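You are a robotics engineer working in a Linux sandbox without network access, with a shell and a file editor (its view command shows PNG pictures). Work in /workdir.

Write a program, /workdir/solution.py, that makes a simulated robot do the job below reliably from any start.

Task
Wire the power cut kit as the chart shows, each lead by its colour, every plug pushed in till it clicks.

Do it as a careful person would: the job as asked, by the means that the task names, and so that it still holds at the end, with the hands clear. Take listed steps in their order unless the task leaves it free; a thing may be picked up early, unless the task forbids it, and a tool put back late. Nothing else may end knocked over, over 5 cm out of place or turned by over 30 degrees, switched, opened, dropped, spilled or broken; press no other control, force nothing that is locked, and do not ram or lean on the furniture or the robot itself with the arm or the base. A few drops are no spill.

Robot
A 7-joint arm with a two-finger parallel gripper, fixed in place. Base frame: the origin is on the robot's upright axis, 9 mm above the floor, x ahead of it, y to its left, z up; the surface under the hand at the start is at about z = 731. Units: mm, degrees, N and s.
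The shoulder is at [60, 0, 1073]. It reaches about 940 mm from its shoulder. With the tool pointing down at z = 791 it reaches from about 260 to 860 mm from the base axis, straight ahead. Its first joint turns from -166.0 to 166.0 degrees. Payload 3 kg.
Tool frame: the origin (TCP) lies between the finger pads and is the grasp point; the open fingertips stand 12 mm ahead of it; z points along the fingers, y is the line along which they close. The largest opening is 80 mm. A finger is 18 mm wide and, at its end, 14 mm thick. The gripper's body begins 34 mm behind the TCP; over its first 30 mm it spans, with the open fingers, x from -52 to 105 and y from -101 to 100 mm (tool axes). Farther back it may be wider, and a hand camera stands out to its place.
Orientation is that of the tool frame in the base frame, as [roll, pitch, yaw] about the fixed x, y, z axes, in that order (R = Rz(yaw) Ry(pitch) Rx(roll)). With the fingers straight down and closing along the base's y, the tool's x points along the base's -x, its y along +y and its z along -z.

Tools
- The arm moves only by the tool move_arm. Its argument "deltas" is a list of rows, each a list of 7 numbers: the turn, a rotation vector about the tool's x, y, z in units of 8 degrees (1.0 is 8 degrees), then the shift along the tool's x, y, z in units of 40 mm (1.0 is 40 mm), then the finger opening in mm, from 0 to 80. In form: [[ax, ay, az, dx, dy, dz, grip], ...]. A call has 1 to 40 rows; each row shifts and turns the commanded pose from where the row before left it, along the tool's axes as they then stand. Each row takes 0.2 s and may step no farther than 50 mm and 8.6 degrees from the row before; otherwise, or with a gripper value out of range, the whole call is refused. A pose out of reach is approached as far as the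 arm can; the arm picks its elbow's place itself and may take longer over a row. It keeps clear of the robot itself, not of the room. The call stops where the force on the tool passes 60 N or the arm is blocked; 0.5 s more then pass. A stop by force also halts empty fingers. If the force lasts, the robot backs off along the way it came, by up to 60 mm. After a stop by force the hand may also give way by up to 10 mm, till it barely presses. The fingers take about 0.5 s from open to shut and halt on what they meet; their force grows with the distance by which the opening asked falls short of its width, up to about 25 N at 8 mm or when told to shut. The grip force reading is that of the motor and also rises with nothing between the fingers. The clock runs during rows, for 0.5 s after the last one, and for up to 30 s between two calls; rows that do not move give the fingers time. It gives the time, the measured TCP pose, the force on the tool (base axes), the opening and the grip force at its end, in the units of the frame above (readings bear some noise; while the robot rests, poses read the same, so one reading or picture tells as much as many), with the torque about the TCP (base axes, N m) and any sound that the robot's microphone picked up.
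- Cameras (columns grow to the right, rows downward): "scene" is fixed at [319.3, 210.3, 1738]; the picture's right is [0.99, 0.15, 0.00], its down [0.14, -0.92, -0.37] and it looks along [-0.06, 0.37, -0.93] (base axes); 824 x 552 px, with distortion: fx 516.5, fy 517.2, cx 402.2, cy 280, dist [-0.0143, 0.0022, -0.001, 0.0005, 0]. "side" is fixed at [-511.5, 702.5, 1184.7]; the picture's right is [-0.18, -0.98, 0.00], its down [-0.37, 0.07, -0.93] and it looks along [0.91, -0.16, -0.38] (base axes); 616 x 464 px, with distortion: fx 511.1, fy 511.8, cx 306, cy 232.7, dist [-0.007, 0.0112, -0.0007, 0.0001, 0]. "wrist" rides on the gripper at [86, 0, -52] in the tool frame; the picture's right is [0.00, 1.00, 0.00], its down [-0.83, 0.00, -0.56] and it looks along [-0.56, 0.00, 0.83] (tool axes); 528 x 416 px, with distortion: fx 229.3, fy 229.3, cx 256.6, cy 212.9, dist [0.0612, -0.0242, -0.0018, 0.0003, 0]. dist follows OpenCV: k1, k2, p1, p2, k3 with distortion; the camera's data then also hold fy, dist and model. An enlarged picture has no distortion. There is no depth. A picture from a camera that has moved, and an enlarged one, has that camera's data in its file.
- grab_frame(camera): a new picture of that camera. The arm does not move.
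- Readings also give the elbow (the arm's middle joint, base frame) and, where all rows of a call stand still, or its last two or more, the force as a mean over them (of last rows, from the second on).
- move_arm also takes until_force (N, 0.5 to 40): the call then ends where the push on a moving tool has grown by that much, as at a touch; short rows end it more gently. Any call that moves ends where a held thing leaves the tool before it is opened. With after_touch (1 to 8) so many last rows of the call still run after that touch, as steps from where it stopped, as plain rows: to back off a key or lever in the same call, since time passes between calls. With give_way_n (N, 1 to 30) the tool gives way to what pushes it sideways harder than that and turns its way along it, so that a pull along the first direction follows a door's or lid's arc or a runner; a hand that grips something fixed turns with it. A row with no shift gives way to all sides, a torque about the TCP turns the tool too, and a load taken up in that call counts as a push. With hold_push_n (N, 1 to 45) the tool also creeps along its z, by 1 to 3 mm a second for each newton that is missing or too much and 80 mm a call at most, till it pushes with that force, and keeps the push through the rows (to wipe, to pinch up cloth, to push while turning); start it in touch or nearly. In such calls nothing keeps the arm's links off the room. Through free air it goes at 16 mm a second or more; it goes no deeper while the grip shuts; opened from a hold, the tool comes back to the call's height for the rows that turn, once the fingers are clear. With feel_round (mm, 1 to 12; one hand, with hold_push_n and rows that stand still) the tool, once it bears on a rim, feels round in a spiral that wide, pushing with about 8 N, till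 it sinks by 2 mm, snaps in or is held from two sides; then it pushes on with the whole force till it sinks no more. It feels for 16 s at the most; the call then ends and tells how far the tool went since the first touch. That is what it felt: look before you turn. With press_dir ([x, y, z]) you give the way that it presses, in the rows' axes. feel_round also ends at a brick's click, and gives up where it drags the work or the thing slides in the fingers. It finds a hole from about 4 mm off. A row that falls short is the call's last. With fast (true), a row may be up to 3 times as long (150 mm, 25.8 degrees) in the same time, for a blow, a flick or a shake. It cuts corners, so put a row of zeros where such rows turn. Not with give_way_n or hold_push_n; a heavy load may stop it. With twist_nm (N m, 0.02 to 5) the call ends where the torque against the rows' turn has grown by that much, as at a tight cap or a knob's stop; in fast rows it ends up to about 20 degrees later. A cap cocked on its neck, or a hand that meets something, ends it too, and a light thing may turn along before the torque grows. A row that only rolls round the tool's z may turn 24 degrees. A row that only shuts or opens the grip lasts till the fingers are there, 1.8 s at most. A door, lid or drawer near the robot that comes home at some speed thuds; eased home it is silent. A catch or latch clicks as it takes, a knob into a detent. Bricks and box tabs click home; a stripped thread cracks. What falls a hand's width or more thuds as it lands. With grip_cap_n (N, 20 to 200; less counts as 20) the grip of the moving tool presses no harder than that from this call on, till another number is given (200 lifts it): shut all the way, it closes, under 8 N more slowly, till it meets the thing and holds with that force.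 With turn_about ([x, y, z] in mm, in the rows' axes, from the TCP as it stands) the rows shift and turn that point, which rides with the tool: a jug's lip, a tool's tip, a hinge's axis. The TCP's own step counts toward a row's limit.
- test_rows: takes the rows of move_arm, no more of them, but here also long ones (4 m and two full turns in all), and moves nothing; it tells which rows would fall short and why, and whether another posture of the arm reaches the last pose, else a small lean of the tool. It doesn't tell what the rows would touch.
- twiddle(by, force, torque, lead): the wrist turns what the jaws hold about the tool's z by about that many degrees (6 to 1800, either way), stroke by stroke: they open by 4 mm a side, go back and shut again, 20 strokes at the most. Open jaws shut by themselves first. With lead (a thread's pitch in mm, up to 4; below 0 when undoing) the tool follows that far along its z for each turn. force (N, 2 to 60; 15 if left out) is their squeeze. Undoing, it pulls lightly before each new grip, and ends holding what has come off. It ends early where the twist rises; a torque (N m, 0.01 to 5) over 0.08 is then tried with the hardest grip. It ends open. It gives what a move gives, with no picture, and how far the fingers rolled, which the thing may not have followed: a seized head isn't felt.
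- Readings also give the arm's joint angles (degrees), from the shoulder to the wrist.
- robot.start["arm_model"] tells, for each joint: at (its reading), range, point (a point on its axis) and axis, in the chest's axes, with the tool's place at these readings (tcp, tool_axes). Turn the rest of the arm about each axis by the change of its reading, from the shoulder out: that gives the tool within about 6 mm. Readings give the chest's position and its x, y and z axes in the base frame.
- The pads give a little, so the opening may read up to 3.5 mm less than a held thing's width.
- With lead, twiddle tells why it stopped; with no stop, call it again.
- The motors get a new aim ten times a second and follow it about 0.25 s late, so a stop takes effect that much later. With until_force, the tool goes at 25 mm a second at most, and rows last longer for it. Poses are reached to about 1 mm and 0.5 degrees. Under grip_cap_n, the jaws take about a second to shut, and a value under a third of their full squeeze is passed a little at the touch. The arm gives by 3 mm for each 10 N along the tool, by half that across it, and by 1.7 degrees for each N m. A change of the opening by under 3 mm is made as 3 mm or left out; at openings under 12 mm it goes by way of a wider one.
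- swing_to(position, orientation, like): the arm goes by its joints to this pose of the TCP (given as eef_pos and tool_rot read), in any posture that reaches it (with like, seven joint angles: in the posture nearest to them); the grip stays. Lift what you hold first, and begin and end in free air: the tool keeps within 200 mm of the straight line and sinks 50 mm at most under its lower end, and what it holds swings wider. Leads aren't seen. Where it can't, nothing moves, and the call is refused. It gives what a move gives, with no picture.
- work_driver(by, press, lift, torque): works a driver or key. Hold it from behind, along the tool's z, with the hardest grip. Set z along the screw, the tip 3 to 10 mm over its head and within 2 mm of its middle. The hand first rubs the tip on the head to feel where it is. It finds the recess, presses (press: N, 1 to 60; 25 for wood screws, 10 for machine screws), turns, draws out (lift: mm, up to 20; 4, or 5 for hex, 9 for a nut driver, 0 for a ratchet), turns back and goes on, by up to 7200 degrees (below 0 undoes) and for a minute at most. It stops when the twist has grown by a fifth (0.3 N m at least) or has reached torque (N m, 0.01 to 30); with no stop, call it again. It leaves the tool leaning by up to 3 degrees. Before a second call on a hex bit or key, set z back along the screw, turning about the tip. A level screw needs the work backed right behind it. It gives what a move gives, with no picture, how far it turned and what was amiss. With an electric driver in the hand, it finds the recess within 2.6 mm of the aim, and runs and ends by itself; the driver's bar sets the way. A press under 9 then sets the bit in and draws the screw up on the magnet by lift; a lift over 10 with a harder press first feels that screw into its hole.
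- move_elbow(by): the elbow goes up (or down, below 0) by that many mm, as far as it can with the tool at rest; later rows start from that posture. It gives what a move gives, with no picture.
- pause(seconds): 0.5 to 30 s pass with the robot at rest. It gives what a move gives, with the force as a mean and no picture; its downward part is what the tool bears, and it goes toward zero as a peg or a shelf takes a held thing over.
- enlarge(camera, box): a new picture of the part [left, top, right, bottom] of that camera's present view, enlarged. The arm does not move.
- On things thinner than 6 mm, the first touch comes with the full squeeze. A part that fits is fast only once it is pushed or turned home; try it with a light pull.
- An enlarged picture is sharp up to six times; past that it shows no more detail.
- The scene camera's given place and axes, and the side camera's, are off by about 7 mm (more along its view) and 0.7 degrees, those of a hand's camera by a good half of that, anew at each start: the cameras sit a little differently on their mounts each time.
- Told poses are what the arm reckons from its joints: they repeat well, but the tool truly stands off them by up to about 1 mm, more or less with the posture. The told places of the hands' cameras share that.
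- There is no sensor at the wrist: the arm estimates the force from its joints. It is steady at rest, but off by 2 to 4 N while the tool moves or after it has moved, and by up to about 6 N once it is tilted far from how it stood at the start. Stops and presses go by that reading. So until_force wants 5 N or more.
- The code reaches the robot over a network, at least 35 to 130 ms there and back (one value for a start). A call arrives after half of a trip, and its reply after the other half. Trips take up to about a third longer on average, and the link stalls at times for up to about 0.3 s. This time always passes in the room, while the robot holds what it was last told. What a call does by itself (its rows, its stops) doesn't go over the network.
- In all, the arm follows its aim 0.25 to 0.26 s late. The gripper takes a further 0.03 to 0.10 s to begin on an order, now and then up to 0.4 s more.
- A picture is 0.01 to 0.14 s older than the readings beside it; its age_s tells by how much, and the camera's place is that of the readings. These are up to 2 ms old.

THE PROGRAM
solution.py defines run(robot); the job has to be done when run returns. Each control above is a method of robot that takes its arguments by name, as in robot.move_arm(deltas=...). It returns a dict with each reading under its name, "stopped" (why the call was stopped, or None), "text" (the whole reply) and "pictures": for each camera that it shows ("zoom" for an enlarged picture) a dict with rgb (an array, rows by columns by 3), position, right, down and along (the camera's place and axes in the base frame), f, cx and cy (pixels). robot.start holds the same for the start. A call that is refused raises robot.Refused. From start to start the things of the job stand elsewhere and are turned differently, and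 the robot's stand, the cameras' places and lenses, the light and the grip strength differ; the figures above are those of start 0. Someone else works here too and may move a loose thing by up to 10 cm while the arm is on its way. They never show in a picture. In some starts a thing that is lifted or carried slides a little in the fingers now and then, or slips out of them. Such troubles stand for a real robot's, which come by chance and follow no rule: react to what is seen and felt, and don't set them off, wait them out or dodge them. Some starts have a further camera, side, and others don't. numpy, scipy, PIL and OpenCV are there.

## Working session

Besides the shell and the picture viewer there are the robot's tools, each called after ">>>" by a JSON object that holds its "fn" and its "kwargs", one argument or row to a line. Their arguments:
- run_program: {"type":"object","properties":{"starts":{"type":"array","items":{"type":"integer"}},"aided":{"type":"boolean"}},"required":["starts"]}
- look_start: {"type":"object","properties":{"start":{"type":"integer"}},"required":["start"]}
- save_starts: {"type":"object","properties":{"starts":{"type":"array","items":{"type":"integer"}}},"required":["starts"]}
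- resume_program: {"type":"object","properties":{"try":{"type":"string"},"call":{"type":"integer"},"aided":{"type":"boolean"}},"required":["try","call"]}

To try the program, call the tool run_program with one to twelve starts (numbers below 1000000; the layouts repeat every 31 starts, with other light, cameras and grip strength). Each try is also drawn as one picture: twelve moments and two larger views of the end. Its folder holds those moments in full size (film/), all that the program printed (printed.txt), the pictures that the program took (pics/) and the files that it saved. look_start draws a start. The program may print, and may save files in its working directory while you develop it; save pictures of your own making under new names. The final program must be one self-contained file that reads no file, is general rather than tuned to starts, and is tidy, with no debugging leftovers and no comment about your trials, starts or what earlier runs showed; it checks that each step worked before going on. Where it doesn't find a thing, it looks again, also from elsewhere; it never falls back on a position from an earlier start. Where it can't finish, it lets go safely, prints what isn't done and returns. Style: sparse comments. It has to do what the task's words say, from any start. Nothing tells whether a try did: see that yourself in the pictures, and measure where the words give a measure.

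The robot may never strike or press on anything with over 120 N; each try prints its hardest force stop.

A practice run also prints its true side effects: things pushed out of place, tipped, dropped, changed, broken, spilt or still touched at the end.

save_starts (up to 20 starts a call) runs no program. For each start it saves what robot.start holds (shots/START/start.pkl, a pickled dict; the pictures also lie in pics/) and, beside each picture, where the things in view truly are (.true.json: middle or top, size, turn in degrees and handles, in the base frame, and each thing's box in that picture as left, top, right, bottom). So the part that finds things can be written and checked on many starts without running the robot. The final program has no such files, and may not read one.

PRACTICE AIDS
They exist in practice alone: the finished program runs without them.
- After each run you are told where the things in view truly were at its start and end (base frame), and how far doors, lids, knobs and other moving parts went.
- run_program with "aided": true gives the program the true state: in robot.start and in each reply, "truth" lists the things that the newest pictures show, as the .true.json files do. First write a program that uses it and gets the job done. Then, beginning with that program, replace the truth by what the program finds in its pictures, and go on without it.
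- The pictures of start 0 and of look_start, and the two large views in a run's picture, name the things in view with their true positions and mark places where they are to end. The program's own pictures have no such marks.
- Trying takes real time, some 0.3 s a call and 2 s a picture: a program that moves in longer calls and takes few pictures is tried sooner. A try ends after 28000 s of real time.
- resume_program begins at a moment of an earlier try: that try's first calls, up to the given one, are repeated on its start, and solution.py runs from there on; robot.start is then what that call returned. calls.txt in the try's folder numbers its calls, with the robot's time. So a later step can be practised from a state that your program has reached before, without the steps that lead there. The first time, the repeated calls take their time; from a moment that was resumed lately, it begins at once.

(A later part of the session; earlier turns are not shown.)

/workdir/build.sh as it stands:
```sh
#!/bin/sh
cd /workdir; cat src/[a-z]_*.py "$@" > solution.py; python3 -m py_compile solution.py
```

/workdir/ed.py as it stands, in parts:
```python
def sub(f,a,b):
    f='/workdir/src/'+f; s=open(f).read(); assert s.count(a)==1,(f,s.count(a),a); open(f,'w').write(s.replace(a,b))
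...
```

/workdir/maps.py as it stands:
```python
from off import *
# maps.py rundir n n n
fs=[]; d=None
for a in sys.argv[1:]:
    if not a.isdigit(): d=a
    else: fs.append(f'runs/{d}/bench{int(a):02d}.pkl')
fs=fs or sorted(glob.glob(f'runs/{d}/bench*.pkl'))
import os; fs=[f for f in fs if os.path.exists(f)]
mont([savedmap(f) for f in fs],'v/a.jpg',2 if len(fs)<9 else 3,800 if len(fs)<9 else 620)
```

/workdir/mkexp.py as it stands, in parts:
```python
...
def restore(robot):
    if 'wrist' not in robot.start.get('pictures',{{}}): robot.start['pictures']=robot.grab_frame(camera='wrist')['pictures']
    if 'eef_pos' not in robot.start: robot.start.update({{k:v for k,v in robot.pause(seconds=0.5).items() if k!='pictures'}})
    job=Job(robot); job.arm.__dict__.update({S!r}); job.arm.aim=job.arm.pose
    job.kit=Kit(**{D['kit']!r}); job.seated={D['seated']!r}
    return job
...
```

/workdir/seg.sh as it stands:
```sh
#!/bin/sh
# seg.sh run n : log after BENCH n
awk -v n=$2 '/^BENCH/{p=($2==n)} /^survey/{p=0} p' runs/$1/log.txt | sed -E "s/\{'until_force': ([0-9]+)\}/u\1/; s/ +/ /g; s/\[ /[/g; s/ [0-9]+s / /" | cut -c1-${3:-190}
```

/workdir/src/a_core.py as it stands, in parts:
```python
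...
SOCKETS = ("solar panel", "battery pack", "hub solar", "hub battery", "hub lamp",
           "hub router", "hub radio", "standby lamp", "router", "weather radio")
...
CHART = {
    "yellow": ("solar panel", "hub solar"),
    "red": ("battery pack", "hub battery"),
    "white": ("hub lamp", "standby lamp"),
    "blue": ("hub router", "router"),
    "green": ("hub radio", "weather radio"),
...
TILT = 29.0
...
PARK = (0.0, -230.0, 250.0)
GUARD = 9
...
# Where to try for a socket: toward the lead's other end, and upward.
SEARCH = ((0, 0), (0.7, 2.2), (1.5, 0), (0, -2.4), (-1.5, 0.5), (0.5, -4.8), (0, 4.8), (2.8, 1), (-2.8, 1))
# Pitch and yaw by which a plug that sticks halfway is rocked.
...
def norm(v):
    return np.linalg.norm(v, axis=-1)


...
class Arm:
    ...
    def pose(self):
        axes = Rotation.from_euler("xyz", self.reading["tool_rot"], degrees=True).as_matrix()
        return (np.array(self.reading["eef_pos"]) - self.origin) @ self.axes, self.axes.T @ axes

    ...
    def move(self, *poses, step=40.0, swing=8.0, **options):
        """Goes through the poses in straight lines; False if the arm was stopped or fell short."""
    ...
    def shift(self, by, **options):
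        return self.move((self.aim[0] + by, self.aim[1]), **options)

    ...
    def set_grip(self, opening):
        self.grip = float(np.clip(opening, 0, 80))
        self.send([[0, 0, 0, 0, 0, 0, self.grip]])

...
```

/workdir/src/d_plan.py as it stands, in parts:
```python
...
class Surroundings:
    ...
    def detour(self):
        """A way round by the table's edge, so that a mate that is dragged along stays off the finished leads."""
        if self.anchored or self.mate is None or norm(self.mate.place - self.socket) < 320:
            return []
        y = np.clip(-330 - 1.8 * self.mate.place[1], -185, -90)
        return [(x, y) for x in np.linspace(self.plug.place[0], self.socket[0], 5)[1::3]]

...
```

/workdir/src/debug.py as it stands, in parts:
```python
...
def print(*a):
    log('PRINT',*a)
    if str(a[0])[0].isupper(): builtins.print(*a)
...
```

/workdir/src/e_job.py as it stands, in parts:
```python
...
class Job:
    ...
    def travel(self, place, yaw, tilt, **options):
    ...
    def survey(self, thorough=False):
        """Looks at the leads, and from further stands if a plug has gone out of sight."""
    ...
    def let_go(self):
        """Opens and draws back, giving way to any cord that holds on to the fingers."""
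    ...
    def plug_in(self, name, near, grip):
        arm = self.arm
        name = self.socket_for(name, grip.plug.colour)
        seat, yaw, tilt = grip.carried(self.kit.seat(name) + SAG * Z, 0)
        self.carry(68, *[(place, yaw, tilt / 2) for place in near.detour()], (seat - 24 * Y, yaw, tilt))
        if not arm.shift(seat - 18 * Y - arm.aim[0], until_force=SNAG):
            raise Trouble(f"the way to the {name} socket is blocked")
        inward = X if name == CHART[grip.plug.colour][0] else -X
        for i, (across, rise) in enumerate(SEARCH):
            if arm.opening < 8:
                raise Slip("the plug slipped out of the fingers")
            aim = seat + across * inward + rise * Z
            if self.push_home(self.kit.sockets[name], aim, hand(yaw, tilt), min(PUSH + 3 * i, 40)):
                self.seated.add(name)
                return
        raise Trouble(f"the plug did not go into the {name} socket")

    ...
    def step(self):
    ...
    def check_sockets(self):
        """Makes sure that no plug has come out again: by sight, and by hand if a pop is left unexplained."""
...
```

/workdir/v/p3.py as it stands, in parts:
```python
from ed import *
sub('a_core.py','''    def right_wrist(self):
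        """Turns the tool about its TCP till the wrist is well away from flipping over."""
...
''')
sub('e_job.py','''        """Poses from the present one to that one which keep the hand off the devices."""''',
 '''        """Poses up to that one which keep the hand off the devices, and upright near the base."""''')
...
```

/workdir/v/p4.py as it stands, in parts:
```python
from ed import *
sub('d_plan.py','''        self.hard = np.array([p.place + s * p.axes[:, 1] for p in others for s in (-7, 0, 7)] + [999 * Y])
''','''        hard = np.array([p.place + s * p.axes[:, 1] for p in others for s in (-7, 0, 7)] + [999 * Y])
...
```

>>> {"fn": "run_program", "kwargs": {
  "starts": [173,180,181,182,186,126,127,128,130,133,137]
}}

```text
start 173: the program ran to its end; ended at 703 s after 540 calls; force stops 0; side effects: none; picture: runs/023_start173/film.png
truly, at the start (base frame, mm): yellow lead middle [196.0, 593.0, 744.0]; yellow plug middle [223.0, 711.0, 747.0], turned -34.0 degrees; yellow plug middle [308.0, 590.0, 747.0], turned -56.0 degrees; red lead middle [185.0, 537.0, 744.0]; red plug middle [117.0, 644.0, 747.0], turned 15.0 degrees; red plug middle [263.0, 611.0, 748.0], turned -1.0 degrees; white lead middle [438.0, 402.0, 745.0]; white plug middle [541.0, 468.0, 747.0], turned -92.0 degrees; white plug middle [512.0, 306.0, 747.0], turned -106.0 degrees; blue lead middle [329.0, 491.0, 744.0]; blue plug middle [330.0, 553.0, 747.0], turned -80.0 degrees; blue plug middle [449.0, 548.0, 747.0], turned -56.0 degrees; green lead middle [502.0, 291.0, 744.0]; green plug middle [536.0, 411.0, 747.0], turned -50.0 degrees; green plug middle [607.0, 273.0, 748.0], turned -32.0 degrees
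truly, at the end (base frame, mm): yellow lead middle [252.0, 649.0, 765.0]; yellow plug middle [228.0, 780.0, 778.0], turned -42.0 degrees; yellow plug middle [381.0, 638.0, 778.0], turned -43.0 degrees; red lead middle [294.0, 597.0, 760.0]; red plug middle [307.0, 705.0, 778.0], turned -43.0 degrees; red plug middle [410.0, 611.0, 778.0], turned -43.0 degrees; white lead middle [469.0, 463.0, 766.0]; white plug middle [439.0, 585.0, 779.0], turned 45.0 degrees; white plug middle [556.0, 479.0, 778.0], turned -40.0 degrees; blue lead middle [478.0, 439.0, 761.0]; blue plug middle [468.0, 559.0, 778.0], turned -42.0 degrees; blue plug middle [607.0, 434.0, 779.0], turned -43.0 degrees; green lead middle [528.0, 407.0, 769.0]; green plug middle [497.0, 533.0, 778.0], turned -42.0 degrees; green plug middle [668.0, 370.0, 783.0], turned -43.0 degrees
All ten plugs have clicked home.

start 180: the program ran to its end; ended at 691 s after 488 calls; force stops 0; side effects: none; picture: runs/023_start180/film.png
truly, at the start (base frame, mm): yellow lead middle [312.0, 316.0, 737.0]; yellow plug middle [262.0, 434.0, 743.0], turned -18.0 degrees; yellow plug middle [441.0, 349.0, 743.0], turned -40.0 degrees; red lead middle [196.0, 584.0, 740.0]; red plug middle [153.0, 718.0, 743.0], turned -2.0 degrees; red plug middle [310.0, 605.0, 743.0], turned -23.0 degrees; white lead middle [504.0, 201.0, 740.0]; white plug middle [529.0, 314.0, 743.0], turned -46.0 degrees; white plug middle [605.0, 224.0, 743.0], turned -36.0 degrees; blue lead middle [340.0, 446.0, 740.0]; blue plug middle [367.0, 569.0, 743.0], turned -36.0 degrees; blue plug middle [437.0, 455.0, 743.0], turned -43.0 degrees; green lead middle [594.0, 85.0, 740.0]; green plug middle [648.0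, 142.0, 743.0], turned -88.0 degrees; green plug middle [706.0, 101.0, 744.0], turned -56.0 degrees
truly, at the end (base frame, mm): yellow lead middle [309.0, 534.0, 762.0]; yellow plug middle [289.0, 665.0, 775.0], turned -44.0 degrees; yellow plug middle [439.0, 519.0, 775.0], turned -44.0 degrees; red lead middle [351.0, 480.0, 756.0]; red plug middle [366.0, 588.0, 775.0], turned -44.0 degrees; red plug middle [467.0, 492.0, 775.0], turned -44.0 degrees; white lead middle [507.0, 339.0, 759.0]; white plug middle [496.0, 465.0, 775.0], turned -43.0 degrees; white plug middle [610.0, 357.0, 775.0], turned -43.0 degrees; blue lead middle [529.0, 320.0, 759.0]; blue plug middle [524.0, 438.0, 774.0], turned -43.0 degrees; blue plug middle [659.0, 310.0, 775.0], turned -45.0 degrees; green lead middle [584.0, 275.0, 770.0]; green plug middle [552.0, 411.0, 775.0], turned -43.0 degrees; green plug middle [718.0, 243.0, 781.0], turned -44.0 degrees
All ten plugs have clicked home.

start 181: the program ran to its end; ended at 753 s after 557 calls; force stops 0; side effects: none; picture: runs/023_start181/film.png
truly, at the start (base frame, mm): yellow lead middle [361.0, 369.0, 742.0]; yellow plug middle [319.0, 475.0, 745.0], turned -13.0 degrees; yellow plug middle [453.0, 440.0, 744.0], turned -16.0 degrees; red lead middle [141.0, 586.0, 741.0]; red plug middle [140.0, 692.0, 744.0], turned -39.0 degrees; red plug middle [261.0, 619.0, 744.0], turned -53.0 degrees; white lead middle [496.0, 241.0, 742.0]; white plug middle [483.0, 346.0, 744.0], turned -24.0 degrees; white plug middle [576.0, 310.0, 744.0], turned -25.0 degrees; blue lead middle [298.0, 478.0, 741.0]; blue plug middle [370.0, 587.0, 744.0], turned -65.0 degrees; blue plug middle [392.0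, 439.0, 744.0], turned -73.0 degrees; green lead middle [576.0, 236.0, 741.0]; green plug middle [549.0, 345.0, 744.0], turned -20.0 degrees; green plug middle [666.0, 302.0, 744.0], turned -20.0 degrees
truly, at the end (base frame, mm): yellow lead middle [320.0, 565.0, 768.0]; yellow plug middle [257.0, 697.0, 777.0], turned -38.0 degrees; yellow plug middle [410.0, 561.0, 777.0], turned -41.0 degrees; red lead middle [323.0, 520.0, 757.0]; red plug middle [337.0, 625.0, 776.0], turned -42.0 degrees; red plug middle [440.0, 534.0, 777.0], turned -42.0 degrees; white lead middle [473.0, 389.0, 759.0]; white plug middle [470.0, 507.0, 776.0], turned -41.0 degrees; white plug middle [588.0, 404.0, 777.0], turned -42.0 degrees; blue lead middle [518.0, 354.0, 764.0]; blue plug middle [501.0, 481.0, 776.0], turned -41.0 degrees; blue plug middle [640.0, 358.0, 777.0], turned -41.0 degrees; green lead middle [568.0, 319.0, 766.0]; green plug middle [531.0, 454.0, 777.0], turned -41.0 degrees; green plug middle [703.0, 296.0, 779.0], turned -43.0 degrees
All ten plugs have clicked home.

start 182: the program ran to its end; ended at 807 s after 590 calls; force stops 0; side effects: none; picture: runs/023_start182/film.png
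truly, at the start (base frame, mm): yellow lead middle [175.0, 482.0, 758.0]; yellow plug middle [182.0, 591.0, 755.0], turned -50.0 degrees; yellow plug middle [266.0, 513.0, 755.0], turned -8.0 degrees; red lead middle [77.0, 563.0, 754.0]; red plug middle [61.0, 671.0, 755.0], turned -45.0 degrees; red plug middle [215.0, 580.0, 755.0], turned -61.0 degrees; white lead middle [349.0, 356.0, 754.0]; white plug middle [390.0, 456.0, 755.0], turned -53.0 degrees; white plug middle [457.0, 365.0, 755.0], turned -52.0 degrees; blue lead middle [333.0, 423.0, 752.0]; blue plug middle [381.0, 519.0, 755.0], turned -50.0 degrees; blue plug middle [423.0, 450.0, 755.0], turned -40.0 degrees; green lead middle [518.0, 223.0, 753.0]; green plug middle [504.0, 337.0, 755.0], turned -14.0 degrees; green plug middle [633.0, 261.0, 756.0], turned -48.0 degrees
truly, at the end (base frame, mm): yellow lead middle [227.0, 586.0, 777.0]; yellow plug middle [193.0, 713.0, 787.0], turned -37.0 degrees; yellow plug middle [357.0, 582.0, 787.0], turned -37.0 degrees; red lead middle [281.0, 530.0, 768.0]; red plug middle [278.0, 644.0, 787.0], turned -38.0 degrees; red plug middle [388.0, 559.0, 787.0], turned -37.0 degrees; white lead middle [428.0, 419.0, 769.0]; white plug middle [419.0, 535.0, 787.0], turned -37.0 degrees; white plug middle [544.0, 440.0, 787.0], turned -37.0 degrees; blue lead middle [473.0, 388.0, 774.0]; blue plug middle [450.0, 512.0, 787.0], turned -37.0 degrees; blue plug middle [599.0, 398.0, 787.0], turned -37.0 degrees; green lead middle [528.0, 356.0, 776.0]; green plug middle [481.0, 487.0, 787.0], turned -36.0 degrees; green plug middle [665.0, 339.0, 791.0], turned -38.0 degrees
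All ten plugs have clicked home.

start 186: the program ran to its end; ended at 823 s after 606 calls; force stops 0; side effects: none; picture: runs/023_start186/film.png
truly, at the start (base frame, mm): yellow lead middle [209.0, 512.0, 733.0]; yellow plug middle [171.0, 587.0, 737.0], turned -22.0 degrees; yellow plug middle [274.0, 618.0, 737.0], turned -17.0 degrees; red lead middle [7.0, 711.0, 733.0]; red plug middle [25.0, 773.0, 737.0], turned -75.0 degrees; red plug middle [127.0, 762.0, 737.0], turned -49.0 degrees; white lead middle [376.0, 452.0, 736.0]; white plug middle [379.0, 553.0, 737.0], turned -31.0 degrees; white plug middle [467.0, 514.0, 737.0], turned -33.0 degrees; blue lead middle [361.0, 455.0, 735.0]; blue plug middle [294.0, 548.0, 737.0], turned 0.0 degrees; blue plug middle [452.0, 543.0, 737.0], turned -21.0 degrees; green lead middle [465.0, 335.0, 733.0]; green plug middle [497.0, 437.0, 737.0], turned -62.0 degrees; green plug middle [590.0, 321.0, 736.0], turned -68.0 degrees
truly, at the end (base frame, mm): yellow lead middle [192.0, 641.0, 755.0]; yellow plug middle [151.0, 765.0, 770.0], turned -32.0 degrees; yellow plug middle [320.0, 655.0, 771.0], turned -34.0 degrees; red lead middle [249.0, 594.0, 752.0]; red plug middle [241.0, 706.0, 771.0], turned -33.0 degrees; red plug middle [355.0, 632.0, 770.0], turned -33.0 degrees; white lead middle [437.0, 486.0, 759.0]; white plug middle [391.0, 609.0, 770.0], turned -32.0 degrees; white plug middle [522.0, 524.0, 771.0], turned -32.0 degrees; blue lead middle [451.0, 471.0, 753.0]; blue plug middle [426.0, 587.0, 770.0], turned -33.0 degrees; blue plug middle [579.0, 487.0, 771.0], turned -32.0 degrees; green lead middle [519.0, 439.0, 755.0]; green plug middle [461.0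, 563.0, 770.0], turned -32.0 degrees; green plug middle [657.0, 438.0, 768.0], turned -35.0 degrees
All ten plugs have clicked home.

start 126: the program ran to its end; ended at 764 s after 553 calls; force stops 0; side effects: none; picture: runs/023_start126/film.png
truly, at the start (base frame, mm): yellow lead middle [272.0, 599.0, 746.0]; yellow plug middle [253.0, 698.0, 749.0], turned -34.0 degrees; yellow plug middle [358.0, 668.0, 749.0], turned -5.0 degrees; red lead middle [31.0, 600.0, 735.0]; red plug middle [51.0, 729.0, 749.0], turned -19.0 degrees; red plug middle [130.0, 601.0, 751.0], turned -46.0 degrees; white lead middle [584.0, 409.0, 746.0]; white plug middle [639.0, 523.0, 749.0], turned -46.0 degrees; white plug middle [670.0, 411.0, 749.0], turned -40.0 degrees; blue lead middle [479.0, 412.0, 746.0]; blue plug middle [464.0, 521.0, 749.0], turned -10.0 degrees; blue plug middle [513.0, 480.0, 749.0], turned 21.0 degrees; green lead middle [739.0, 243.0, 746.0]; green plug middle [673.0, 306.0, 749.0], turned 20.0 degrees; green plug middle [737.0, 351.0, 749.0], turned 23.0 degrees
truly, at the end (base frame, mm): yellow lead middle [265.0, 655.0, 765.0]; yellow plug middle [230.0, 780.0, 781.0], turned -36.0 degrees; yellow plug middle [397.0, 655.0, 781.0], turned -36.0 degrees; red lead middle [319.0, 603.0, 761.0]; red plug middle [317.0, 714.0, 781.0], turned -36.0 degrees; red plug middle [429.0, 632.0, 780.0], turned -36.0 degrees; white lead middle [474.0, 492.0, 766.0]; white plug middle [461.0, 609.0, 781.0], turned -36.0 degrees; white plug middle [589.0, 518.0, 780.0], turned -36.0 degrees; blue lead middle [519.0, 467.0, 762.0]; blue plug middle [493.0, 586.0, 781.0], turned -36.0 degrees; blue plug middle [644.0, 477.0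, 781.0], turned -36.0 degrees; green lead middle [579.0, 435.0, 769.0]; green plug middle [525.0, 563.0, 781.0], turned -35.0 degrees; green plug middle [718.0, 422.0, 781.0], turned -38.0 degrees
All ten plugs have clicked home.

start 127: the program ran to its end; ended at 820 s after 585 calls; force stops 0; side effects: none; picture: runs/023_start127/film.png
truly, at the start (base frame, mm): yellow lead middle [434.0, 498.0, 735.0]; yellow plug middle [519.0, 570.0, 738.0], turned -83.0 degrees; yellow plug middle [533.0, 447.0, 738.0], turned -83.0 degrees; red lead middle [248.0, 719.0, 735.0]; red plug middle [326.0, 793.0, 738.0], turned -78.0 degrees; red plug middle [352.0, 693.0, 738.0], turned -77.0 degrees; white lead middle [608.0, 278.0, 735.0]; white plug middle [643.0, 382.0, 738.0], turned -46.0 degrees; white plug middle [705.0, 309.0, 738.0], turned -45.0 degrees; blue lead middle [495.0, 405.0, 736.0]; blue plug middle [486.0, 508.0, 738.0], turned -36.0 degrees; blue plug middle [617.0, 444.0, 738.0], turned -46.0 degrees; green lead middle [624.0, 271.0, 736.0]; green plug middle [727.0, 330.0, 738.0], turned -113.0 degrees; green plug middle [698.0, 201.0, 739.0], turned -74.0 degrees
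truly, at the end (base frame, mm): yellow lead middle [456.0, 609.0, 756.0]; yellow plug middle [466.0, 740.0, 770.0], turned -56.0 degrees; yellow plug middle [579.0, 567.0, 770.0], turned -57.0 degrees; red lead middle [489.0, 541.0, 753.0]; red plug middle [525.0, 649.0, 771.0], turned -56.0 degrees; red plug middle [601.0, 534.0, 770.0], turned -57.0 degrees; white lead middle [595.0, 385.0, 754.0]; white plug middle [623.0, 500.0, 770.0], turned -56.0 degrees; white plug middle [711.0, 370.0, 771.0], turned -57.0 degrees; blue lead middle [626.0, 345.0, 754.0]; blue plug middle [645.0, 467.0, 770.0], turned -57.0 degrees; blue plug middle [749.0, 313.0, 770.0], turned -57.0 degrees; green lead middle [669.0, 292.0, 757.0]; green plug middle [668.0, 433.0, 770.0], turned -56.0 degrees; green plug middle [791.0, 235.0, 775.0], turned -57.0 degrees
All ten plugs have clicked home.

start 128: the program ran to its end; ended at 765 s after 542 calls; force stops 0; side effects: none; picture: runs/023_start128/film.png
truly, at the start (base frame, mm): yellow lead middle [323.0, 467.0, 753.0]; yellow plug middle [311.0, 600.0, 754.0], turned -38.0 degrees; yellow plug middle [458.0, 450.0, 754.0], turned -66.0 degrees; red lead middle [249.0, 565.0, 751.0]; red plug middle [240.0, 676.0, 754.0], turned -29.0 degrees; red plug middle [348.0, 616.0, 754.0], turned -29.0 degrees; white lead middle [462.0, 345.0, 751.0]; white plug middle [534.0, 430.0, 754.0], turned -74.0 degrees; white plug middle [568.0, 311.0, 754.0], turned -74.0 degrees; blue lead middle [514.0, 393.0, 752.0]; blue plug middle [520.0, 520.0, 754.0], turned -30.0 degrees; blue plug middle [643.0, 379.0, 754.0], turned -69.0 degrees; green lead middle [747.0, 27.0, 751.0]; green plug middle [707.0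, 133.0, 754.0], turned 1.0 degrees; green plug middle [799.0, 105.0, 754.0], turned 4.0 degrees
truly, at the end (base frame, mm): yellow lead middle [430.0, 544.0, 770.0]; yellow plug middle [422.0, 677.0, 787.0], turned -50.0 degrees; yellow plug middle [555.0, 518.0, 787.0], turned -50.0 degrees; red lead middle [468.0, 483.0, 769.0]; red plug middle [492.0, 593.0, 787.0], turned -50.0 degrees; red plug middle [581.0, 488.0, 787.0], turned -50.0 degrees; white lead middle [591.0, 341.0, 768.0]; white plug middle [607.0, 457.0, 787.0], turned -50.0 degrees; white plug middle [709.0, 338.0, 787.0], turned -50.0 degrees; blue lead middle [629.0, 304.0, 767.0]; blue plug middle [633.0, 427.0, 787.0], turned -49.0 degrees; blue plug middle [753.0, 286.0, 787.0], turned -50.0 degrees; green lead middle [679.0, 259.0, 776.0]; green plug middle [658.0, 396.0, 787.0], turned -49.0 degrees; green plug middle [811.0, 215.0, 787.0], turned -50.0 degrees
All ten plugs have clicked home.

start 130: the program ran to its end; ended at 725 s after 486 calls; force stops 0; side effects: none; picture: runs/023_start130/film.png
truly, at the start (base frame, mm): yellow lead middle [381.0, 336.0, 733.0]; yellow plug middle [344.0, 442.0, 737.0], turned -11.0 degrees; yellow plug middle [491.0, 398.0, 737.0], turned -30.0 degrees; red lead middle [171.0, 671.0, 733.0]; red plug middle [251.0, 673.0, 737.0], turned -129.0 degrees; red plug middle [268.0, 633.0, 737.0], turned -90.0 degrees; white lead middle [475.0, 164.0, 730.0]; white plug middle [469.0, 267.0, 737.0], turned -37.0 degrees; white plug middle [595.0, 206.0, 737.0], turned -49.0 degrees; blue lead middle [470.0, 364.0, 735.0]; blue plug middle [453.0, 504.0, 737.0], turned -14.0 degrees; blue plug middle [585.0,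 353.0, 737.0], turned -35.0 degrees; green lead middle [665.0, 26.0, 734.0]; green plug middle [640.0, 138.0, 737.0], turned -7.0 degrees; green plug middle [737.0, 96.0, 737.0], turned -10.0 degrees
truly, at the end (base frame, mm): yellow lead middle [370.0, 558.0, 752.0]; yellow plug middle [376.0, 685.0, 769.0], turned -52.0 degrees; yellow plug middle [499.0, 522.0, 770.0], turned -53.0 degrees; red lead middle [412.0, 487.0, 752.0]; red plug middle [440.0, 599.0, 770.0], turned -53.0 degrees; red plug middle [524.0, 490.0, 769.0], turned -53.0 degrees; white lead middle [526.0, 341.0, 753.0]; white plug middle [548.0, 457.0, 769.0], turned -53.0 degrees; white plug middle [644.0, 333.0, 769.0], turned -53.0 degrees; blue lead middle [561.0, 307.0, 754.0]; blue plug middle [573.0, 425.0, 769.0], turned -53.0 degrees; blue plug middle [685.0, 278.0, 769.0], turned -53.0 degrees; green lead middle [605.0, 254.0, 761.0]; green plug middle [598.0, 392.0, 770.0], turned -52.0 degrees; green plug middle [734.0, 204.0, 774.0], turned -53.0 degrees
All ten plugs have clicked home.

start 133: the program ran to its end; ended at 630 s after 479 calls; force stops 0; side effects: none; picture: runs/023_start133/film.png
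truly, at the start (base frame, mm): yellow lead middle [186.0, 646.0, 744.0]; yellow plug middle [210.0, 781.0, 747.0], turned -25.0 degrees; yellow plug middle [299.0, 621.0, 747.0], turned -56.0 degrees; red lead middle [51.0, 702.0, 744.0]; red plug middle [73.0, 811.0, 747.0], turned -22.0 degrees; red plug middle [137.0, 746.0, 747.0], turned -35.0 degrees; white lead middle [411.0, 441.0, 745.0]; white plug middle [388.0, 551.0, 747.0], turned -16.0 degrees; white plug middle [483.0, 513.0, 747.0], turned -8.0 degrees; blue lead middle [328.0, 447.0, 744.0]; blue plug middle [347.0, 547.0, 747.0], turned -46.0 degrees; blue plug middle [441.0, 483.0, 747.0], turned -45.0 degrees; green lead middle [538.0, 334.0, 744.0]; green plug middle [578.0, 403.0, 747.0], turned -85.0 degrees; green plug middle [663.0, 335.0, 747.0], turned -67.0 degrees
truly, at the end (base frame, mm): yellow lead middle [237.0, 668.0, 763.0]; yellow plug middle [216.0, 795.0, 781.0], turned -41.0 degrees; yellow plug middle [368.0, 661.0, 781.0], turned -42.0 degrees; red lead middle [287.0, 613.0, 761.0]; red plug middle [297.0, 723.0, 781.0], turned -41.0 degrees; red plug middle [399.0, 634.0, 781.0], turned -41.0 degrees; white lead middle [446.0, 480.0, 764.0]; white plug middle [431.0, 606.0, 781.0], turned -41.0 degrees; white plug middle [549.0, 502.0, 781.0], turned -41.0 degrees; blue lead middle [468.0, 461.0, 764.0]; blue plug middle [462.0, 579.0, 781.0], turned -41.0 degrees; blue plug middle [599.0, 457.0, 780.0], turned -42.0 degrees; green lead middle [531.0, 418.0, 770.0]; green plug middle [493.0, 551.0, 781.0], turned -41.0 degrees; green plug middle [668.0, 397.0, 780.0], turned -42.0 degrees
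All ten plugs have clicked home.

start 137: the program ran to its end; ended at 657 s after 472 calls; force stops 0; side effects: none; picture: runs/023_start137/film.png
truly, at the start (base frame, mm): yellow lead middle [194.0, 514.0, 742.0]; yellow plug middle [192.0, 605.0, 745.0], turned -42.0 degrees; yellow plug middle [297.0, 572.0, 745.0], turned -56.0 degrees; red lead middle [-8.0, 684.0, 742.0]; red plug middle [91.0, 726.0, 745.0], turned -92.0 degrees; red plug middle [62.0, 692.0, 745.0], turned -45.0 degrees; white lead middle [302.0, 364.0, 738.0]; white plug middle [358.0, 467.0, 746.0], turned -47.0 degrees; white plug middle [394.0, 368.0, 745.0], turned -42.0 degrees; blue lead middle [361.0, 451.0, 742.0]; blue plug middle [399.0, 536.0, 745.0], turned -69.0 degrees; blue plug middle [446.0, 484.0, 745.0], turned -3.0 degrees; green lead middle [557.0, 300.0, 742.0]; green plug middle [568.0, 421.0, 745.0], turned -33.0 degrees; green plug middle [649.0, 330.0, 745.0], turned -27.0 degrees
truly, at the end (base frame, mm): yellow lead middle [249.0, 599.0, 762.0]; yellow plug middle [208.0, 726.0, 777.0], turned -35.0 degrees; yellow plug middle [377.0, 603.0, 777.0], turned -36.0 degrees; red lead middle [302.0, 546.0, 760.0]; red plug middle [296.0, 659.0, 777.0], turned -35.0 degrees; red plug middle [409.0, 580.0, 777.0], turned -35.0 degrees; white lead middle [454.0, 442.0, 759.0]; white plug middle [441.0, 556.0, 777.0], turned -34.0 degrees; white plug middle [570.0, 467.0, 777.0], turned -35.0 degrees; blue lead middle [497.0, 416.0, 762.0]; blue plug middle [474.0, 535.0, 777.0], turned -35.0 degrees; blue plug middle [626.0, 427.0, 777.0], turned -35.0 degrees; green lead middle [561.0, 385.0, 763.0]; green plug middle [506.0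, 512.0, 777.0], turned -35.0 degrees; green plug middle [700.0, 372.0, 777.0], turned -36.0 degrees
All ten plugs have clicked home.
```

```bash
cd /workdir && python3 summ.py 023; awk 'NR%3==0' v/mem.txt
```

```text
126> (v19,10) 1:yL+ 2:yR+ 3:bR+ 4:bL+ 5:rR+ 6:rL+ 7:gL+ 8:gRC84 9:gR+ 10:wLD136 11:wR+ 12:wLD66 13:wL+ chk10 OK 764s
127>  1:gR+ 2:gLC41 3:gL+ 4:bR+ 5:bL-+ 6:yL+ 7:yR+ 8:rR+ 9:rL+ 10:wRD83 11:wLD26 12:wL+ 13:wRC16 14:wR+ chk10 OK 820s
128>  1:bR+ 2:yR+ 3:bLC24 4:bL+ 5:wL+ 6:wRD17 7:wR+ 8:gL~+ 9:gR+ 10:yLC57 11:yL+ 12:rR+ 13:rL+ chk10 OK 764s
130>  1:bL+ 2:bR+ 3:yL+ 4:yR+ 5:wL~+ 6:wR+ 7:gL+ 8:gR+ 9:rR+ 10:rLC33 11:rL+ chk10 OK 725s
133>  1:yL+ 2:yR+ 3:wR+ 4:wL+ 5:bL+ 6:bR+ 7:gR+ 8:gLC32 9:gL+ 10:rR--+ 11:rL+ chk10 OK 630s
137>  1:yR+ 2:yL+ 3:gR+ 4:gL+ 5:wR+ 6:wL+ 7:bR+ 8:rR+ 9:rL+ 10:bLD60 11:bL+ chk10 OK 657s
173>  1:bR+ 2:bL+ 3:rR+ 4:rL+ 5:yL+ 6:yRD127 7:yR+ 8:wR+ 9:gR+ 10:gLD66 11:gL+ 12:wLC31 13:wL+ chk10 OK 703s
180>  1:bR+ 2:bL+ 3:rR+ 4:rL+ 5:yR~+ 6:yL+ 7:wL+ 8:wR+ 9:gL+ 10:gR--+ chk10 OK 690s
181>  1:yL+ 2:wL+ 3:wR+ 4:gR+ 5:gLC16~ 6:gL+ 7:bR+ 8:yR+ 9:bL+ 10:rR!snag 11:rR!snag 12:rL+ 13:rR+ chk10 OK 753s
182>  1:wR+ 2:gR+~ 3:gL+ 4:wLC94 5:wL-+ 6:bR+ 7:bLD62~ 8:bL+ 9:rRT 10:rR+ 11:rL+ 12:yL+ 13:yRD53 14:yR+ chk10 OK 807s
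186>  1:yL-+ 2:yR+ 3:bL+ 4:gR+ 5:gL+ 6:rRC18 7:rR+ 8:rL+ 9:wLC117 10:wL+ 11:wRT!met 12:bRD103 13:wRD76 14:wR+ 15:bR+ chk10 OK 823s
11:59:26 2274 1710 286784 240104 238372
12:05:26 2392 1592 286804 244384 241856
12:11:26 2335 1649 286804 242468 241224
12:17:27 1310 2673 247660 241224 240948
```

```bash
cd /workdir && pkill -f "sleep 120"; cp -r src v/src023; for n in 10 11; do ./seg.sh 023_start181 $n | grep -v "^ #[0-9]* 1 \["; done; for a in "127 5" "133 10" "180 10" "182 5" "186 1"; do set -- $a; ./seg.sh 023_start$1 $2 | grep -E "CHOSE|ABOVE|PUSH|u6|u3[0-9]|u40" | cut -c1-150; done; python3 maps.py 023_start181 8 10 11 12 13 023_start186 11 12 13
```

```text
BENCH 10 9 views 2 loose 8 seated
choose
CHOSE hub battery red [-229.7 -69.6 5.8] yaw -12 pitch 0 roll -1 w 12.5 mis 0.40 | grip [-232.1 -81.4 15.4] yaw -12 tilt 29 o 25 cost 36 h34/36 
take
 #403 6 [-233.8 -82.1 85.6] y-11.5 t29.2 F [-0.3 -0.5 0.5] o 24.9 J111,40,-35,7,3,42 
ABOVE shift [-0.1 0.1 0. ]
 #405 2 u9 [-233.3 -81.5 23.6] y-11.4 t29.1 F [0.7 -1.8 -0.6] o 24.9 J106,49,-30,8,-1,43 
 #406 5 u9 [-232. -80.6 15.8] y-11.9 t29.1 F [-2. -2. 0.8] o 24.9 J106,50,-30,9,-1,44 
plug_in hub battery
 #408 2 u14 [-232.4 -81.2 68.2] y-11.8 t29.1 F [-2.2 -1.3 -1.5] o 11.8 J110,43,-34,8,2,43 
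 #409 3 u14 [-198.2 -133.8 68.2] y-3.8 t19.0 F [-2.8 6.9 -3.4] o 11.5 J95,31,-21,4,4,29 STOP 
PRINT the lead caught on something
lay_down
 #410 1 u14 [-197.2 -133.9 59.8] y-3.7 t18.9 F [-1.3 4.9 0.7] o 11.5 J95,32,-20,4,3,29 
 #411 2 u14 [-205.1 -80. 59.4] y0.2 t29.1 F [-1.3 -1.2 0.5] o 11.8 J96,39,-23,3,-6,29 
 #412 2 u9 [-205.2 -79. 18. ] y0.1 t29.2 F [-1.6 -1.5 2.3] o 11.8 J94,46,-21,4,-9,30 
let_go
 #414 1 u9 [-205.4 -90.4 36.5] y0.1 t29.2 F [-0. -1.5 -0.4] o 19.6 J96,42,-23,4,-9,29 
 #416 2 u9 [-205.1 -98.6 99.7] y0.1 t29.2 F [0.5 -1.7 -0.8] o 33.6 J102,33,-28,4,-4,28 
BENCH 11 9 views 2 loose 8 seated
choose
CHOSE hub battery red [-204.7 -67.3 5.8] yaw -2 pitch 0 roll 3 w 12.5 mis 0.58 | grip [-205. -79.3 15.4] yaw -2 tilt 29 o 25 cost 20 h51/20 
take
 #440 15 [-205. -78.6 85.2] y-1.9 t28.9 F [1.8 -1.3 2.5] o 24.4 J110,41,-32,50,1,-7 
ABOVE shift [-0.3 0.7 -0. ]
 #442 2 u9 [-205.5 -77.7 23.2] y-1.7 t29.0 F [1.5 -1.2 0.1] o 24.4 J99,47,-20,51,-5,-10 
 #443 4 u9 [-205. -78.9 15.7] y-1.7 t29.0 F [-0.4 -1.7 -0.1] o 24.4 J97,48,-17,51,-7,-11 
plug_in hub battery
 #445 2 u14 [-204.6 -78.9 67.7] y-1.7 t29.0 F [0.8 -0. -1. ] o 11.8 J105,42,-26,50,-1,-8 
 #446 2 u14 [-176. -133.8 68. ] y-0.7 t18.3 F [-4.3 3.9 -3.4] o 11.5 J107,34,-30,48,7,-10 STOP 
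PRINT the lead caught on something
lay_down
 #447 1 u14 [-175.1 -134.2 60.9] y-0.6 t18.4 F [-3.9 1.2 0.2] o 11.8 J106,35,-28,49,7,-11 
 #448 2 u14 [-166.5 -91.7 60. ] y0.2 t28.8 F [0.4 -3.6 -0.6] o 11.8 J92,38,-14,52,-8,-19 
 #449 2 u9 [-167.2 -92. 16.6] y0.2 t28.8 F [-0.6 -0.5 1.9] o 11.8 J83,44,-5,50,-14,-19 
let_go
 #451 1 u9 [-166.5 -102.4 35.9] y0.2 t28.8 F [-0.4 -1. 1.2] o 19.6 J85,40,-7,51,-13,-19 
 #453 2 u9 [-166.9 -110.6 100. ] y0.2 t28.7 F [0.8 -1.4 -1.4] o 33.6 J102,32,-24,52,-4,-17 
CHOSE hub router blue [-36. -131.4 8.4] yaw 74 pitch -2 roll -4 w 12.5 mis 0.56 | grip [-24.4 -134.7 18.3] yaw 74 tilt 28 o 25 cost 46 
ABOVE shift [-0.6 0.1 0. ]
 #212 14 u6 [40.1 -33.5 48.7] y-0.0 t30.1 F [-0.5 -0.3 -0.8] o 11.1 J36,49,-1,-32,0,34 STOP 
 #213 26 u34 [39.9 -32.8 49.9] y-0.1 t29.8 F [-0. -1.7 -0.5] o 11.1 J36,49,-1,-31,0,34 STOP 
PUSH [40.1 -24.6 49.4] False
 #218 14 u6 [40.8 -32.9 50.2] y0.4 t29.8 F [0.4 0.7 -1.9] o 10.8 J35,49,0,-31,0,33 STOP 
 #219 26 u37 [40.4 -26. 50.2] y0.2 t29.3 F [0.3 -5.1 0.3] o 10.8 J34,50,1,-31,2,32 STOP heard: snap
PUSH [40.8 -24.6 51.6] True
CHOSE hub battery red [-312.8 -101.4 5.8] yaw 6 pitch 0 roll -0 w 12.5 mis 0.45 | grip [-311.5 -113.4 15.4] yaw 6 tilt 29 o 25 cost 0 
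ABOVE shift [0.1 0.3 -0. ]
 #403 14 u6 [-42.5 -33.6 48. ] y-0.1 t29.3 F [1. -0.3 -1. ] o 11.6 J39,48,21,-80,16,76 STOP 
 #404 27 u34 [-41.6 -32.8 48.4] y0.1 t28.4 F [0.3 -2.5 -0.5] o 11.6 J38,48,21,-78,17,73 STOP 
PUSH [-41.9 -24.4 48.8] False
 #409 14 u6 [-42.7 -34.9 51.4] y0.0 t29.2 F [0.2 0.1 -3.8] o 11.6 J39,47,21,-79,16,75 STOP 
 #410 28 u37 [-42.4 -34.4 50.3] y-0.2 t29.1 F [-1.1 -0.1 -3.3] o 11.6 J39,47,20,-79,16,75 STOP 
PUSH [-42.6 -24.4 51. ] False
 #415 14 u6 [-43.4 -34.2 48.6] y-0.2 t29.0 F [1. -0.6 -1.3] o 11.6 J39,48,20,-79,16,75 STOP 
 #416 27 u40 [-41.4 -25.1 48.5] y-0.3 t28.6 F [1.7 -2.8 -1.4] o 11.6 J39,49,21,-76,17,72 STOP heard: snap
PUSH [-43.4 -24.4 48.8] True
CHOSE weather radio green [295.6 -138.6 5.8] yaw -64 pitch 0 roll 1 w 12.0 mis 0.35 | grip [284.8 -143.9 15.4] yaw -64 tilt 29 o 25 cost 0 
ABOVE shift [1.2 -0.2 0. ]
 #450 14 u6 [314.8 -35.8 51.5] y0.0 t29.0 F [-0.7 -0.1 -0.4] o 12.6 J-22,55,37,-58,9,6 STOP 
 #451 27 u34 [314.7 -35.1 51.2] y0.2 t28.7 F [-1.8 -1.4 -1.5] o 12.6 J-22,55,37,-58,10,5 STOP 
PUSH [314.3 -26.1 52.2] False
 #456 14 u6 [313.9 -35.5 54.1] y0.1 t29.0 F [-0.7 1.6 0.1] o 12.5 J-22,55,37,-58,9,6 STOP 
 #457 27 u37 [314.1 -35.5 53.1] y0.1 t28.4 F [0.3 -4.7 -0.1] o 12.5 J-22,55,37,-57,10,5 STOP 
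PUSH [313.6 -26.1 54.4] False
 #462 14 u6 [313. -34.7 52. ] y0.0 t29.2 F [1.4 -0.2 0.1] o 12.5 J-21,55,37,-57,9,6 STOP 
 #463 26 u40 [314.4 -29. 51.8] y0.1 t28.5 F [1.6 -1.9 0. ] o 12.5 J-21,56,37,-56,10,4 STOP heard: snap
PUSH [312.8 -26.1 52.2] True
CHOSE hub lamp white [-7.8 -126. 5.8] yaw 49 pitch 0 roll -3 w 12.5 mis 0.35 | grip [1.3 -133.8 15.4] yaw 49 tilt 29 o 25 cost 0 
ABOVE shift [-0.3 0.1 0. ]
 #214 14 u6 [-0.1 -32.3 46.3] y-0.2 t28.9 F [1.7 -2.4 1.2] o 11.1 J59,38,5,54,-10,-44 STOP 
 #215 25 u34 [0.1 -31.8 46.9] y-0.2 t28.4 F [0. -4.9 2.2] o 11.1 J61,37,2,54,-9,-44 STOP 
PUSH [-0. -24.5 47.2] False
 #220 14 u6 [0.4 -31.8 48.5] y-0.1 t28.8 F [1.8 -0.8 0.8] o 11.1 J60,37,4,54,-10,-44 STOP 
 #221 25 u37 [0.2 -24.1 47.3] y0.3 t28.3 F [1.4 -3.9 -0.4] o 11.1 J62,38,1,53,-7,-43 STOP heard: snap
PUSH [0.7 -24.5 49.4] True
 #43 21 u6 [-39.9 -61.2 13.4] y-0.1 t20.0 F [-0.7 -0.4 -0.2] o 13.8 J83,47,-13,40,5,-20 STOP 
CHOSE solar panel yellow [-171.6 -150.7 5.8] yaw 10 pitch 0 roll 3 w 12.5 mis 0.45 | grip [-169.5 -162.5 15.4] yaw 10 tilt 29 o 25 cost 0 
ABOVE shift [-0.9 -0.1 -0. ]
 #59 14 u6 [-286.5 -32.2 49.1] y-0.4 t29.0 F [-1.2 -0.9 -0.8] o 12.2 J114,61,-32,34,13,14 STOP 
 #60 26 u34 [-286.4 -31.8 49.7] y-0.6 t28.6 F [-1.2 -4.1 -0.9] o 12.2 J114,61,-32,33,14,15 STOP 
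PUSH [-285.8 -23.4 50.1] False
 #65 14 u6 [-285.7 -33.1 52. ] y0.2 t29.1 F [0.7 -1.5 -0.9] o 12.2 J114,60,-31,33,12,13 STOP 
 #66 27 u37 [-285.8 -24.1 50. ] y-0.1 t28.6 F [1.1 -2.5 -2. ] o 12.2 J112,61,-31,32,14,14 STOP heard: snap
PUSH [-285.1 -23.4 52.3] True
```

View /workdir/v/a.jpg

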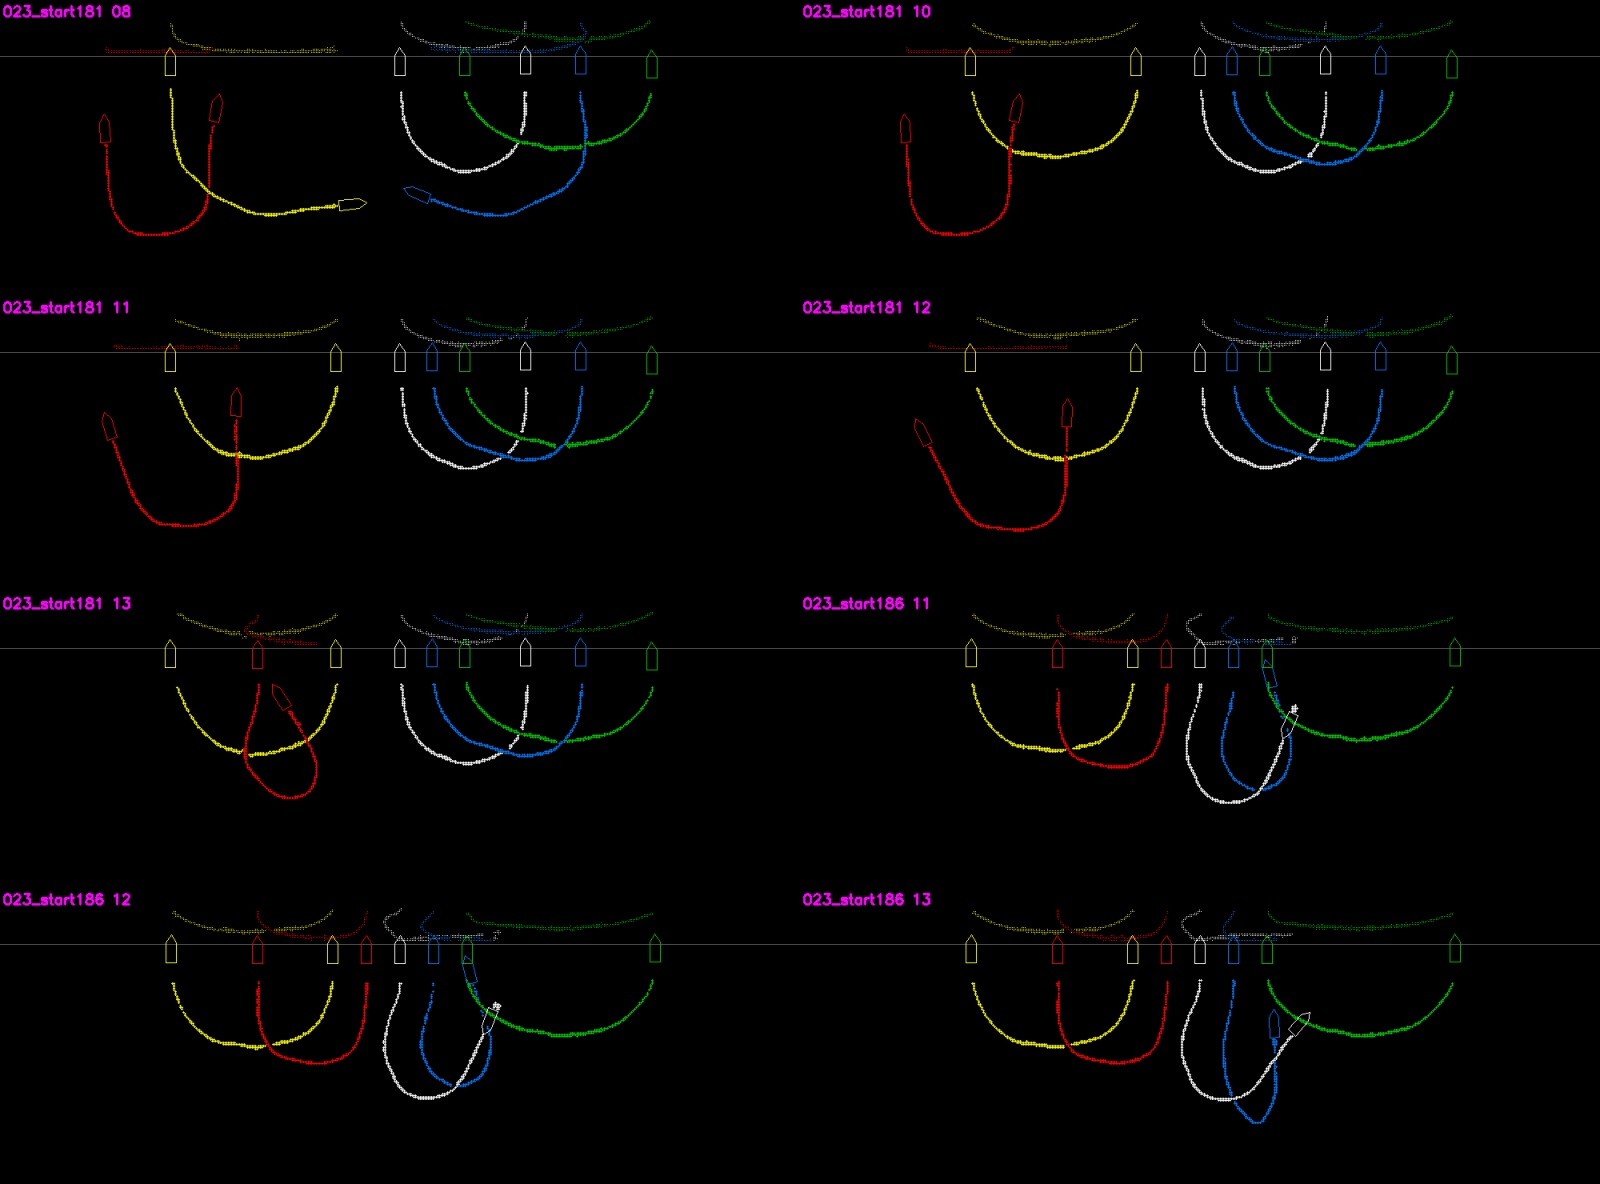

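```bash
cd /workdir && cat > v/p5.py <<'E'
from ed import *
sub('d_plan.py','''        if self.anchored or self.mate is None or norm(self.mate.place - self.socket) < 320:
''','''        if self.anchored or self.hitch_cost or self.mate is None or norm(self.mate.place - self.socket) < 320:
''')
sub('e_job.py','''        inward = X if name == CHART[grip.plug.colour][0] else -X
''','''        toward = -X if near.mate and near.mate.place[0] < seat[0] else X
''')
sub('e_job.py','across * inward','across * toward')
sub('a_core.py','SEARCH = ((0, 0), (0.7, 2.2), (1.5, 0), (0, -2.4), (-1.5, 0.5),','SEARCH = ((0.4, 0.2), (0.7, 2.2), (1.7, 0), (0, -2.4), (-1.3, 0.5),')
E
PYTHONPATH=. python3 v/p5.py; tail -n 2 runs/023_start133/calls.txt; cat > v/e1.py <<'E'
def run(robot):
    job=restore(robot); a=job.arm; job.seated=set(SOCKETS)
    for name,far in (('hub battery',7),('router',40)):
        seat=job.kit.seat(name)+[0,-13,10]; a.grip=25.
        job.travel(seat+[0,-15,45],0,TILT); a.move((seat,a.aim[1]),until_force=GUARD); a.set_grip(0); n=a.pops
        for i in range(12):
            a.shift(-1.5*Y,step=1)
            if a.pops>n: break
        print('Pulled',name,i,a.force,a.pose[0],a.pops)
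        if far>10: a.shift(-far*Y,until_force=20); a.shift(-30*Z,until_force=9)
        else: a.move((seat-3*Y,a.aim[1]),step=1,until_force=6)
        job.let_go()
    job.check_sockets(); print('Left',set(SOCKETS)-job.seated,a.clicks)
    for i in range(5):
        if len(job.seated)==10: break
        job.survey(); job.step()
    job.check_sockets(); print('Left',set(SOCKETS)-job.seated,a.clicks)
    a.pops=1; job.check_sockets(); print('Left',set(SOCKETS)-job.seated,a.clicks)
    job.travel(PARK,0,0)
E
python3 mkexp.py runs/023_start133/bench11.pkl v/e1.py
```

```text
478 627.3 s enlarge
479 630.4 s move_arm
```

>>> {"fn": "resume_program", "kwargs": {
  "try": "023_start133",
  "call": 479
}}

```text
start 133: the program ran to its end; ended at 994 s after 251 calls; force stops 0; side effects: none; picture: runs/024_start133/film.png
truly, at the start (base frame, mm): yellow lead middle [186.0, 646.0, 744.0]; yellow plug middle [210.0, 781.0, 747.0], turned -25.0 degrees; yellow plug middle [299.0, 621.0, 747.0], turned -56.0 degrees; red lead middle [51.0, 702.0, 744.0]; red plug middle [73.0, 811.0, 747.0], turned -22.0 degrees; red plug middle [137.0, 746.0, 747.0], turned -35.0 degrees; white lead middle [411.0, 441.0, 745.0]; white plug middle [388.0, 551.0, 747.0], turned -16.0 degrees; white plug middle [483.0, 513.0, 747.0], turned -8.0 degrees; blue lead middle [328.0, 447.0, 744.0]; blue plug middle [347.0, 547.0, 747.0], turned -46.0 degrees; blue plug middle [441.0, 483.0, 747.0], turned -45.0 degrees; green lead middle [538.0, 334.0, 744.0]; green plug middle [578.0, 403.0, 747.0], turned -85.0 degrees; green plug middle [663.0, 335.0, 747.0], turned -67.0 degrees
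truly, at the end (base frame, mm): yellow lead middle [238.0, 668.0, 763.0]; yellow plug middle [216.0, 795.0, 781.0], turned -41.0 degrees; yellow plug middle [368.0, 661.0, 781.0], turned -41.0 degrees; red lead middle [286.0, 614.0, 760.0]; red plug middle [297.0, 723.0, 781.0], turned -41.0 degrees; red plug middle [399.0, 633.0, 780.0], turned -41.0 degrees; white lead middle [445.0, 482.0, 761.0]; white plug middle [431.0, 606.0, 781.0], turned -41.0 degrees; white plug middle [548.0, 503.0, 781.0], turned -42.0 degrees; blue lead middle [469.0, 464.0, 762.0]; blue plug middle [462.0, 579.0, 781.0], turned -41.0 degrees; blue plug middle [600.0, 457.0, 781.0], turned -41.0 degrees; green lead middle [532.0, 419.0, 768.0]; green plug middle [493.0, 551.0, 781.0], turned -41.0 degrees; green plug middle [668.0, 396.0, 780.0], turned -41.0 degrees
Pulled hub battery 5 [ 1.4  3.1 -2.1] [-42.3 -34.3  48.8] 1
Pulled router 5 [-0.7  3.7 -3.5] [225.4 -34.9  48.3] 2
Left {'router'} 1
Left set() 2
Left set() 2
```

```bash
cd /workdir && ./build.sh src/debug.py && python3 -m pyflakes solution.py 2>&1 | head
```

```text
python3.13: No module named pyflakes
```

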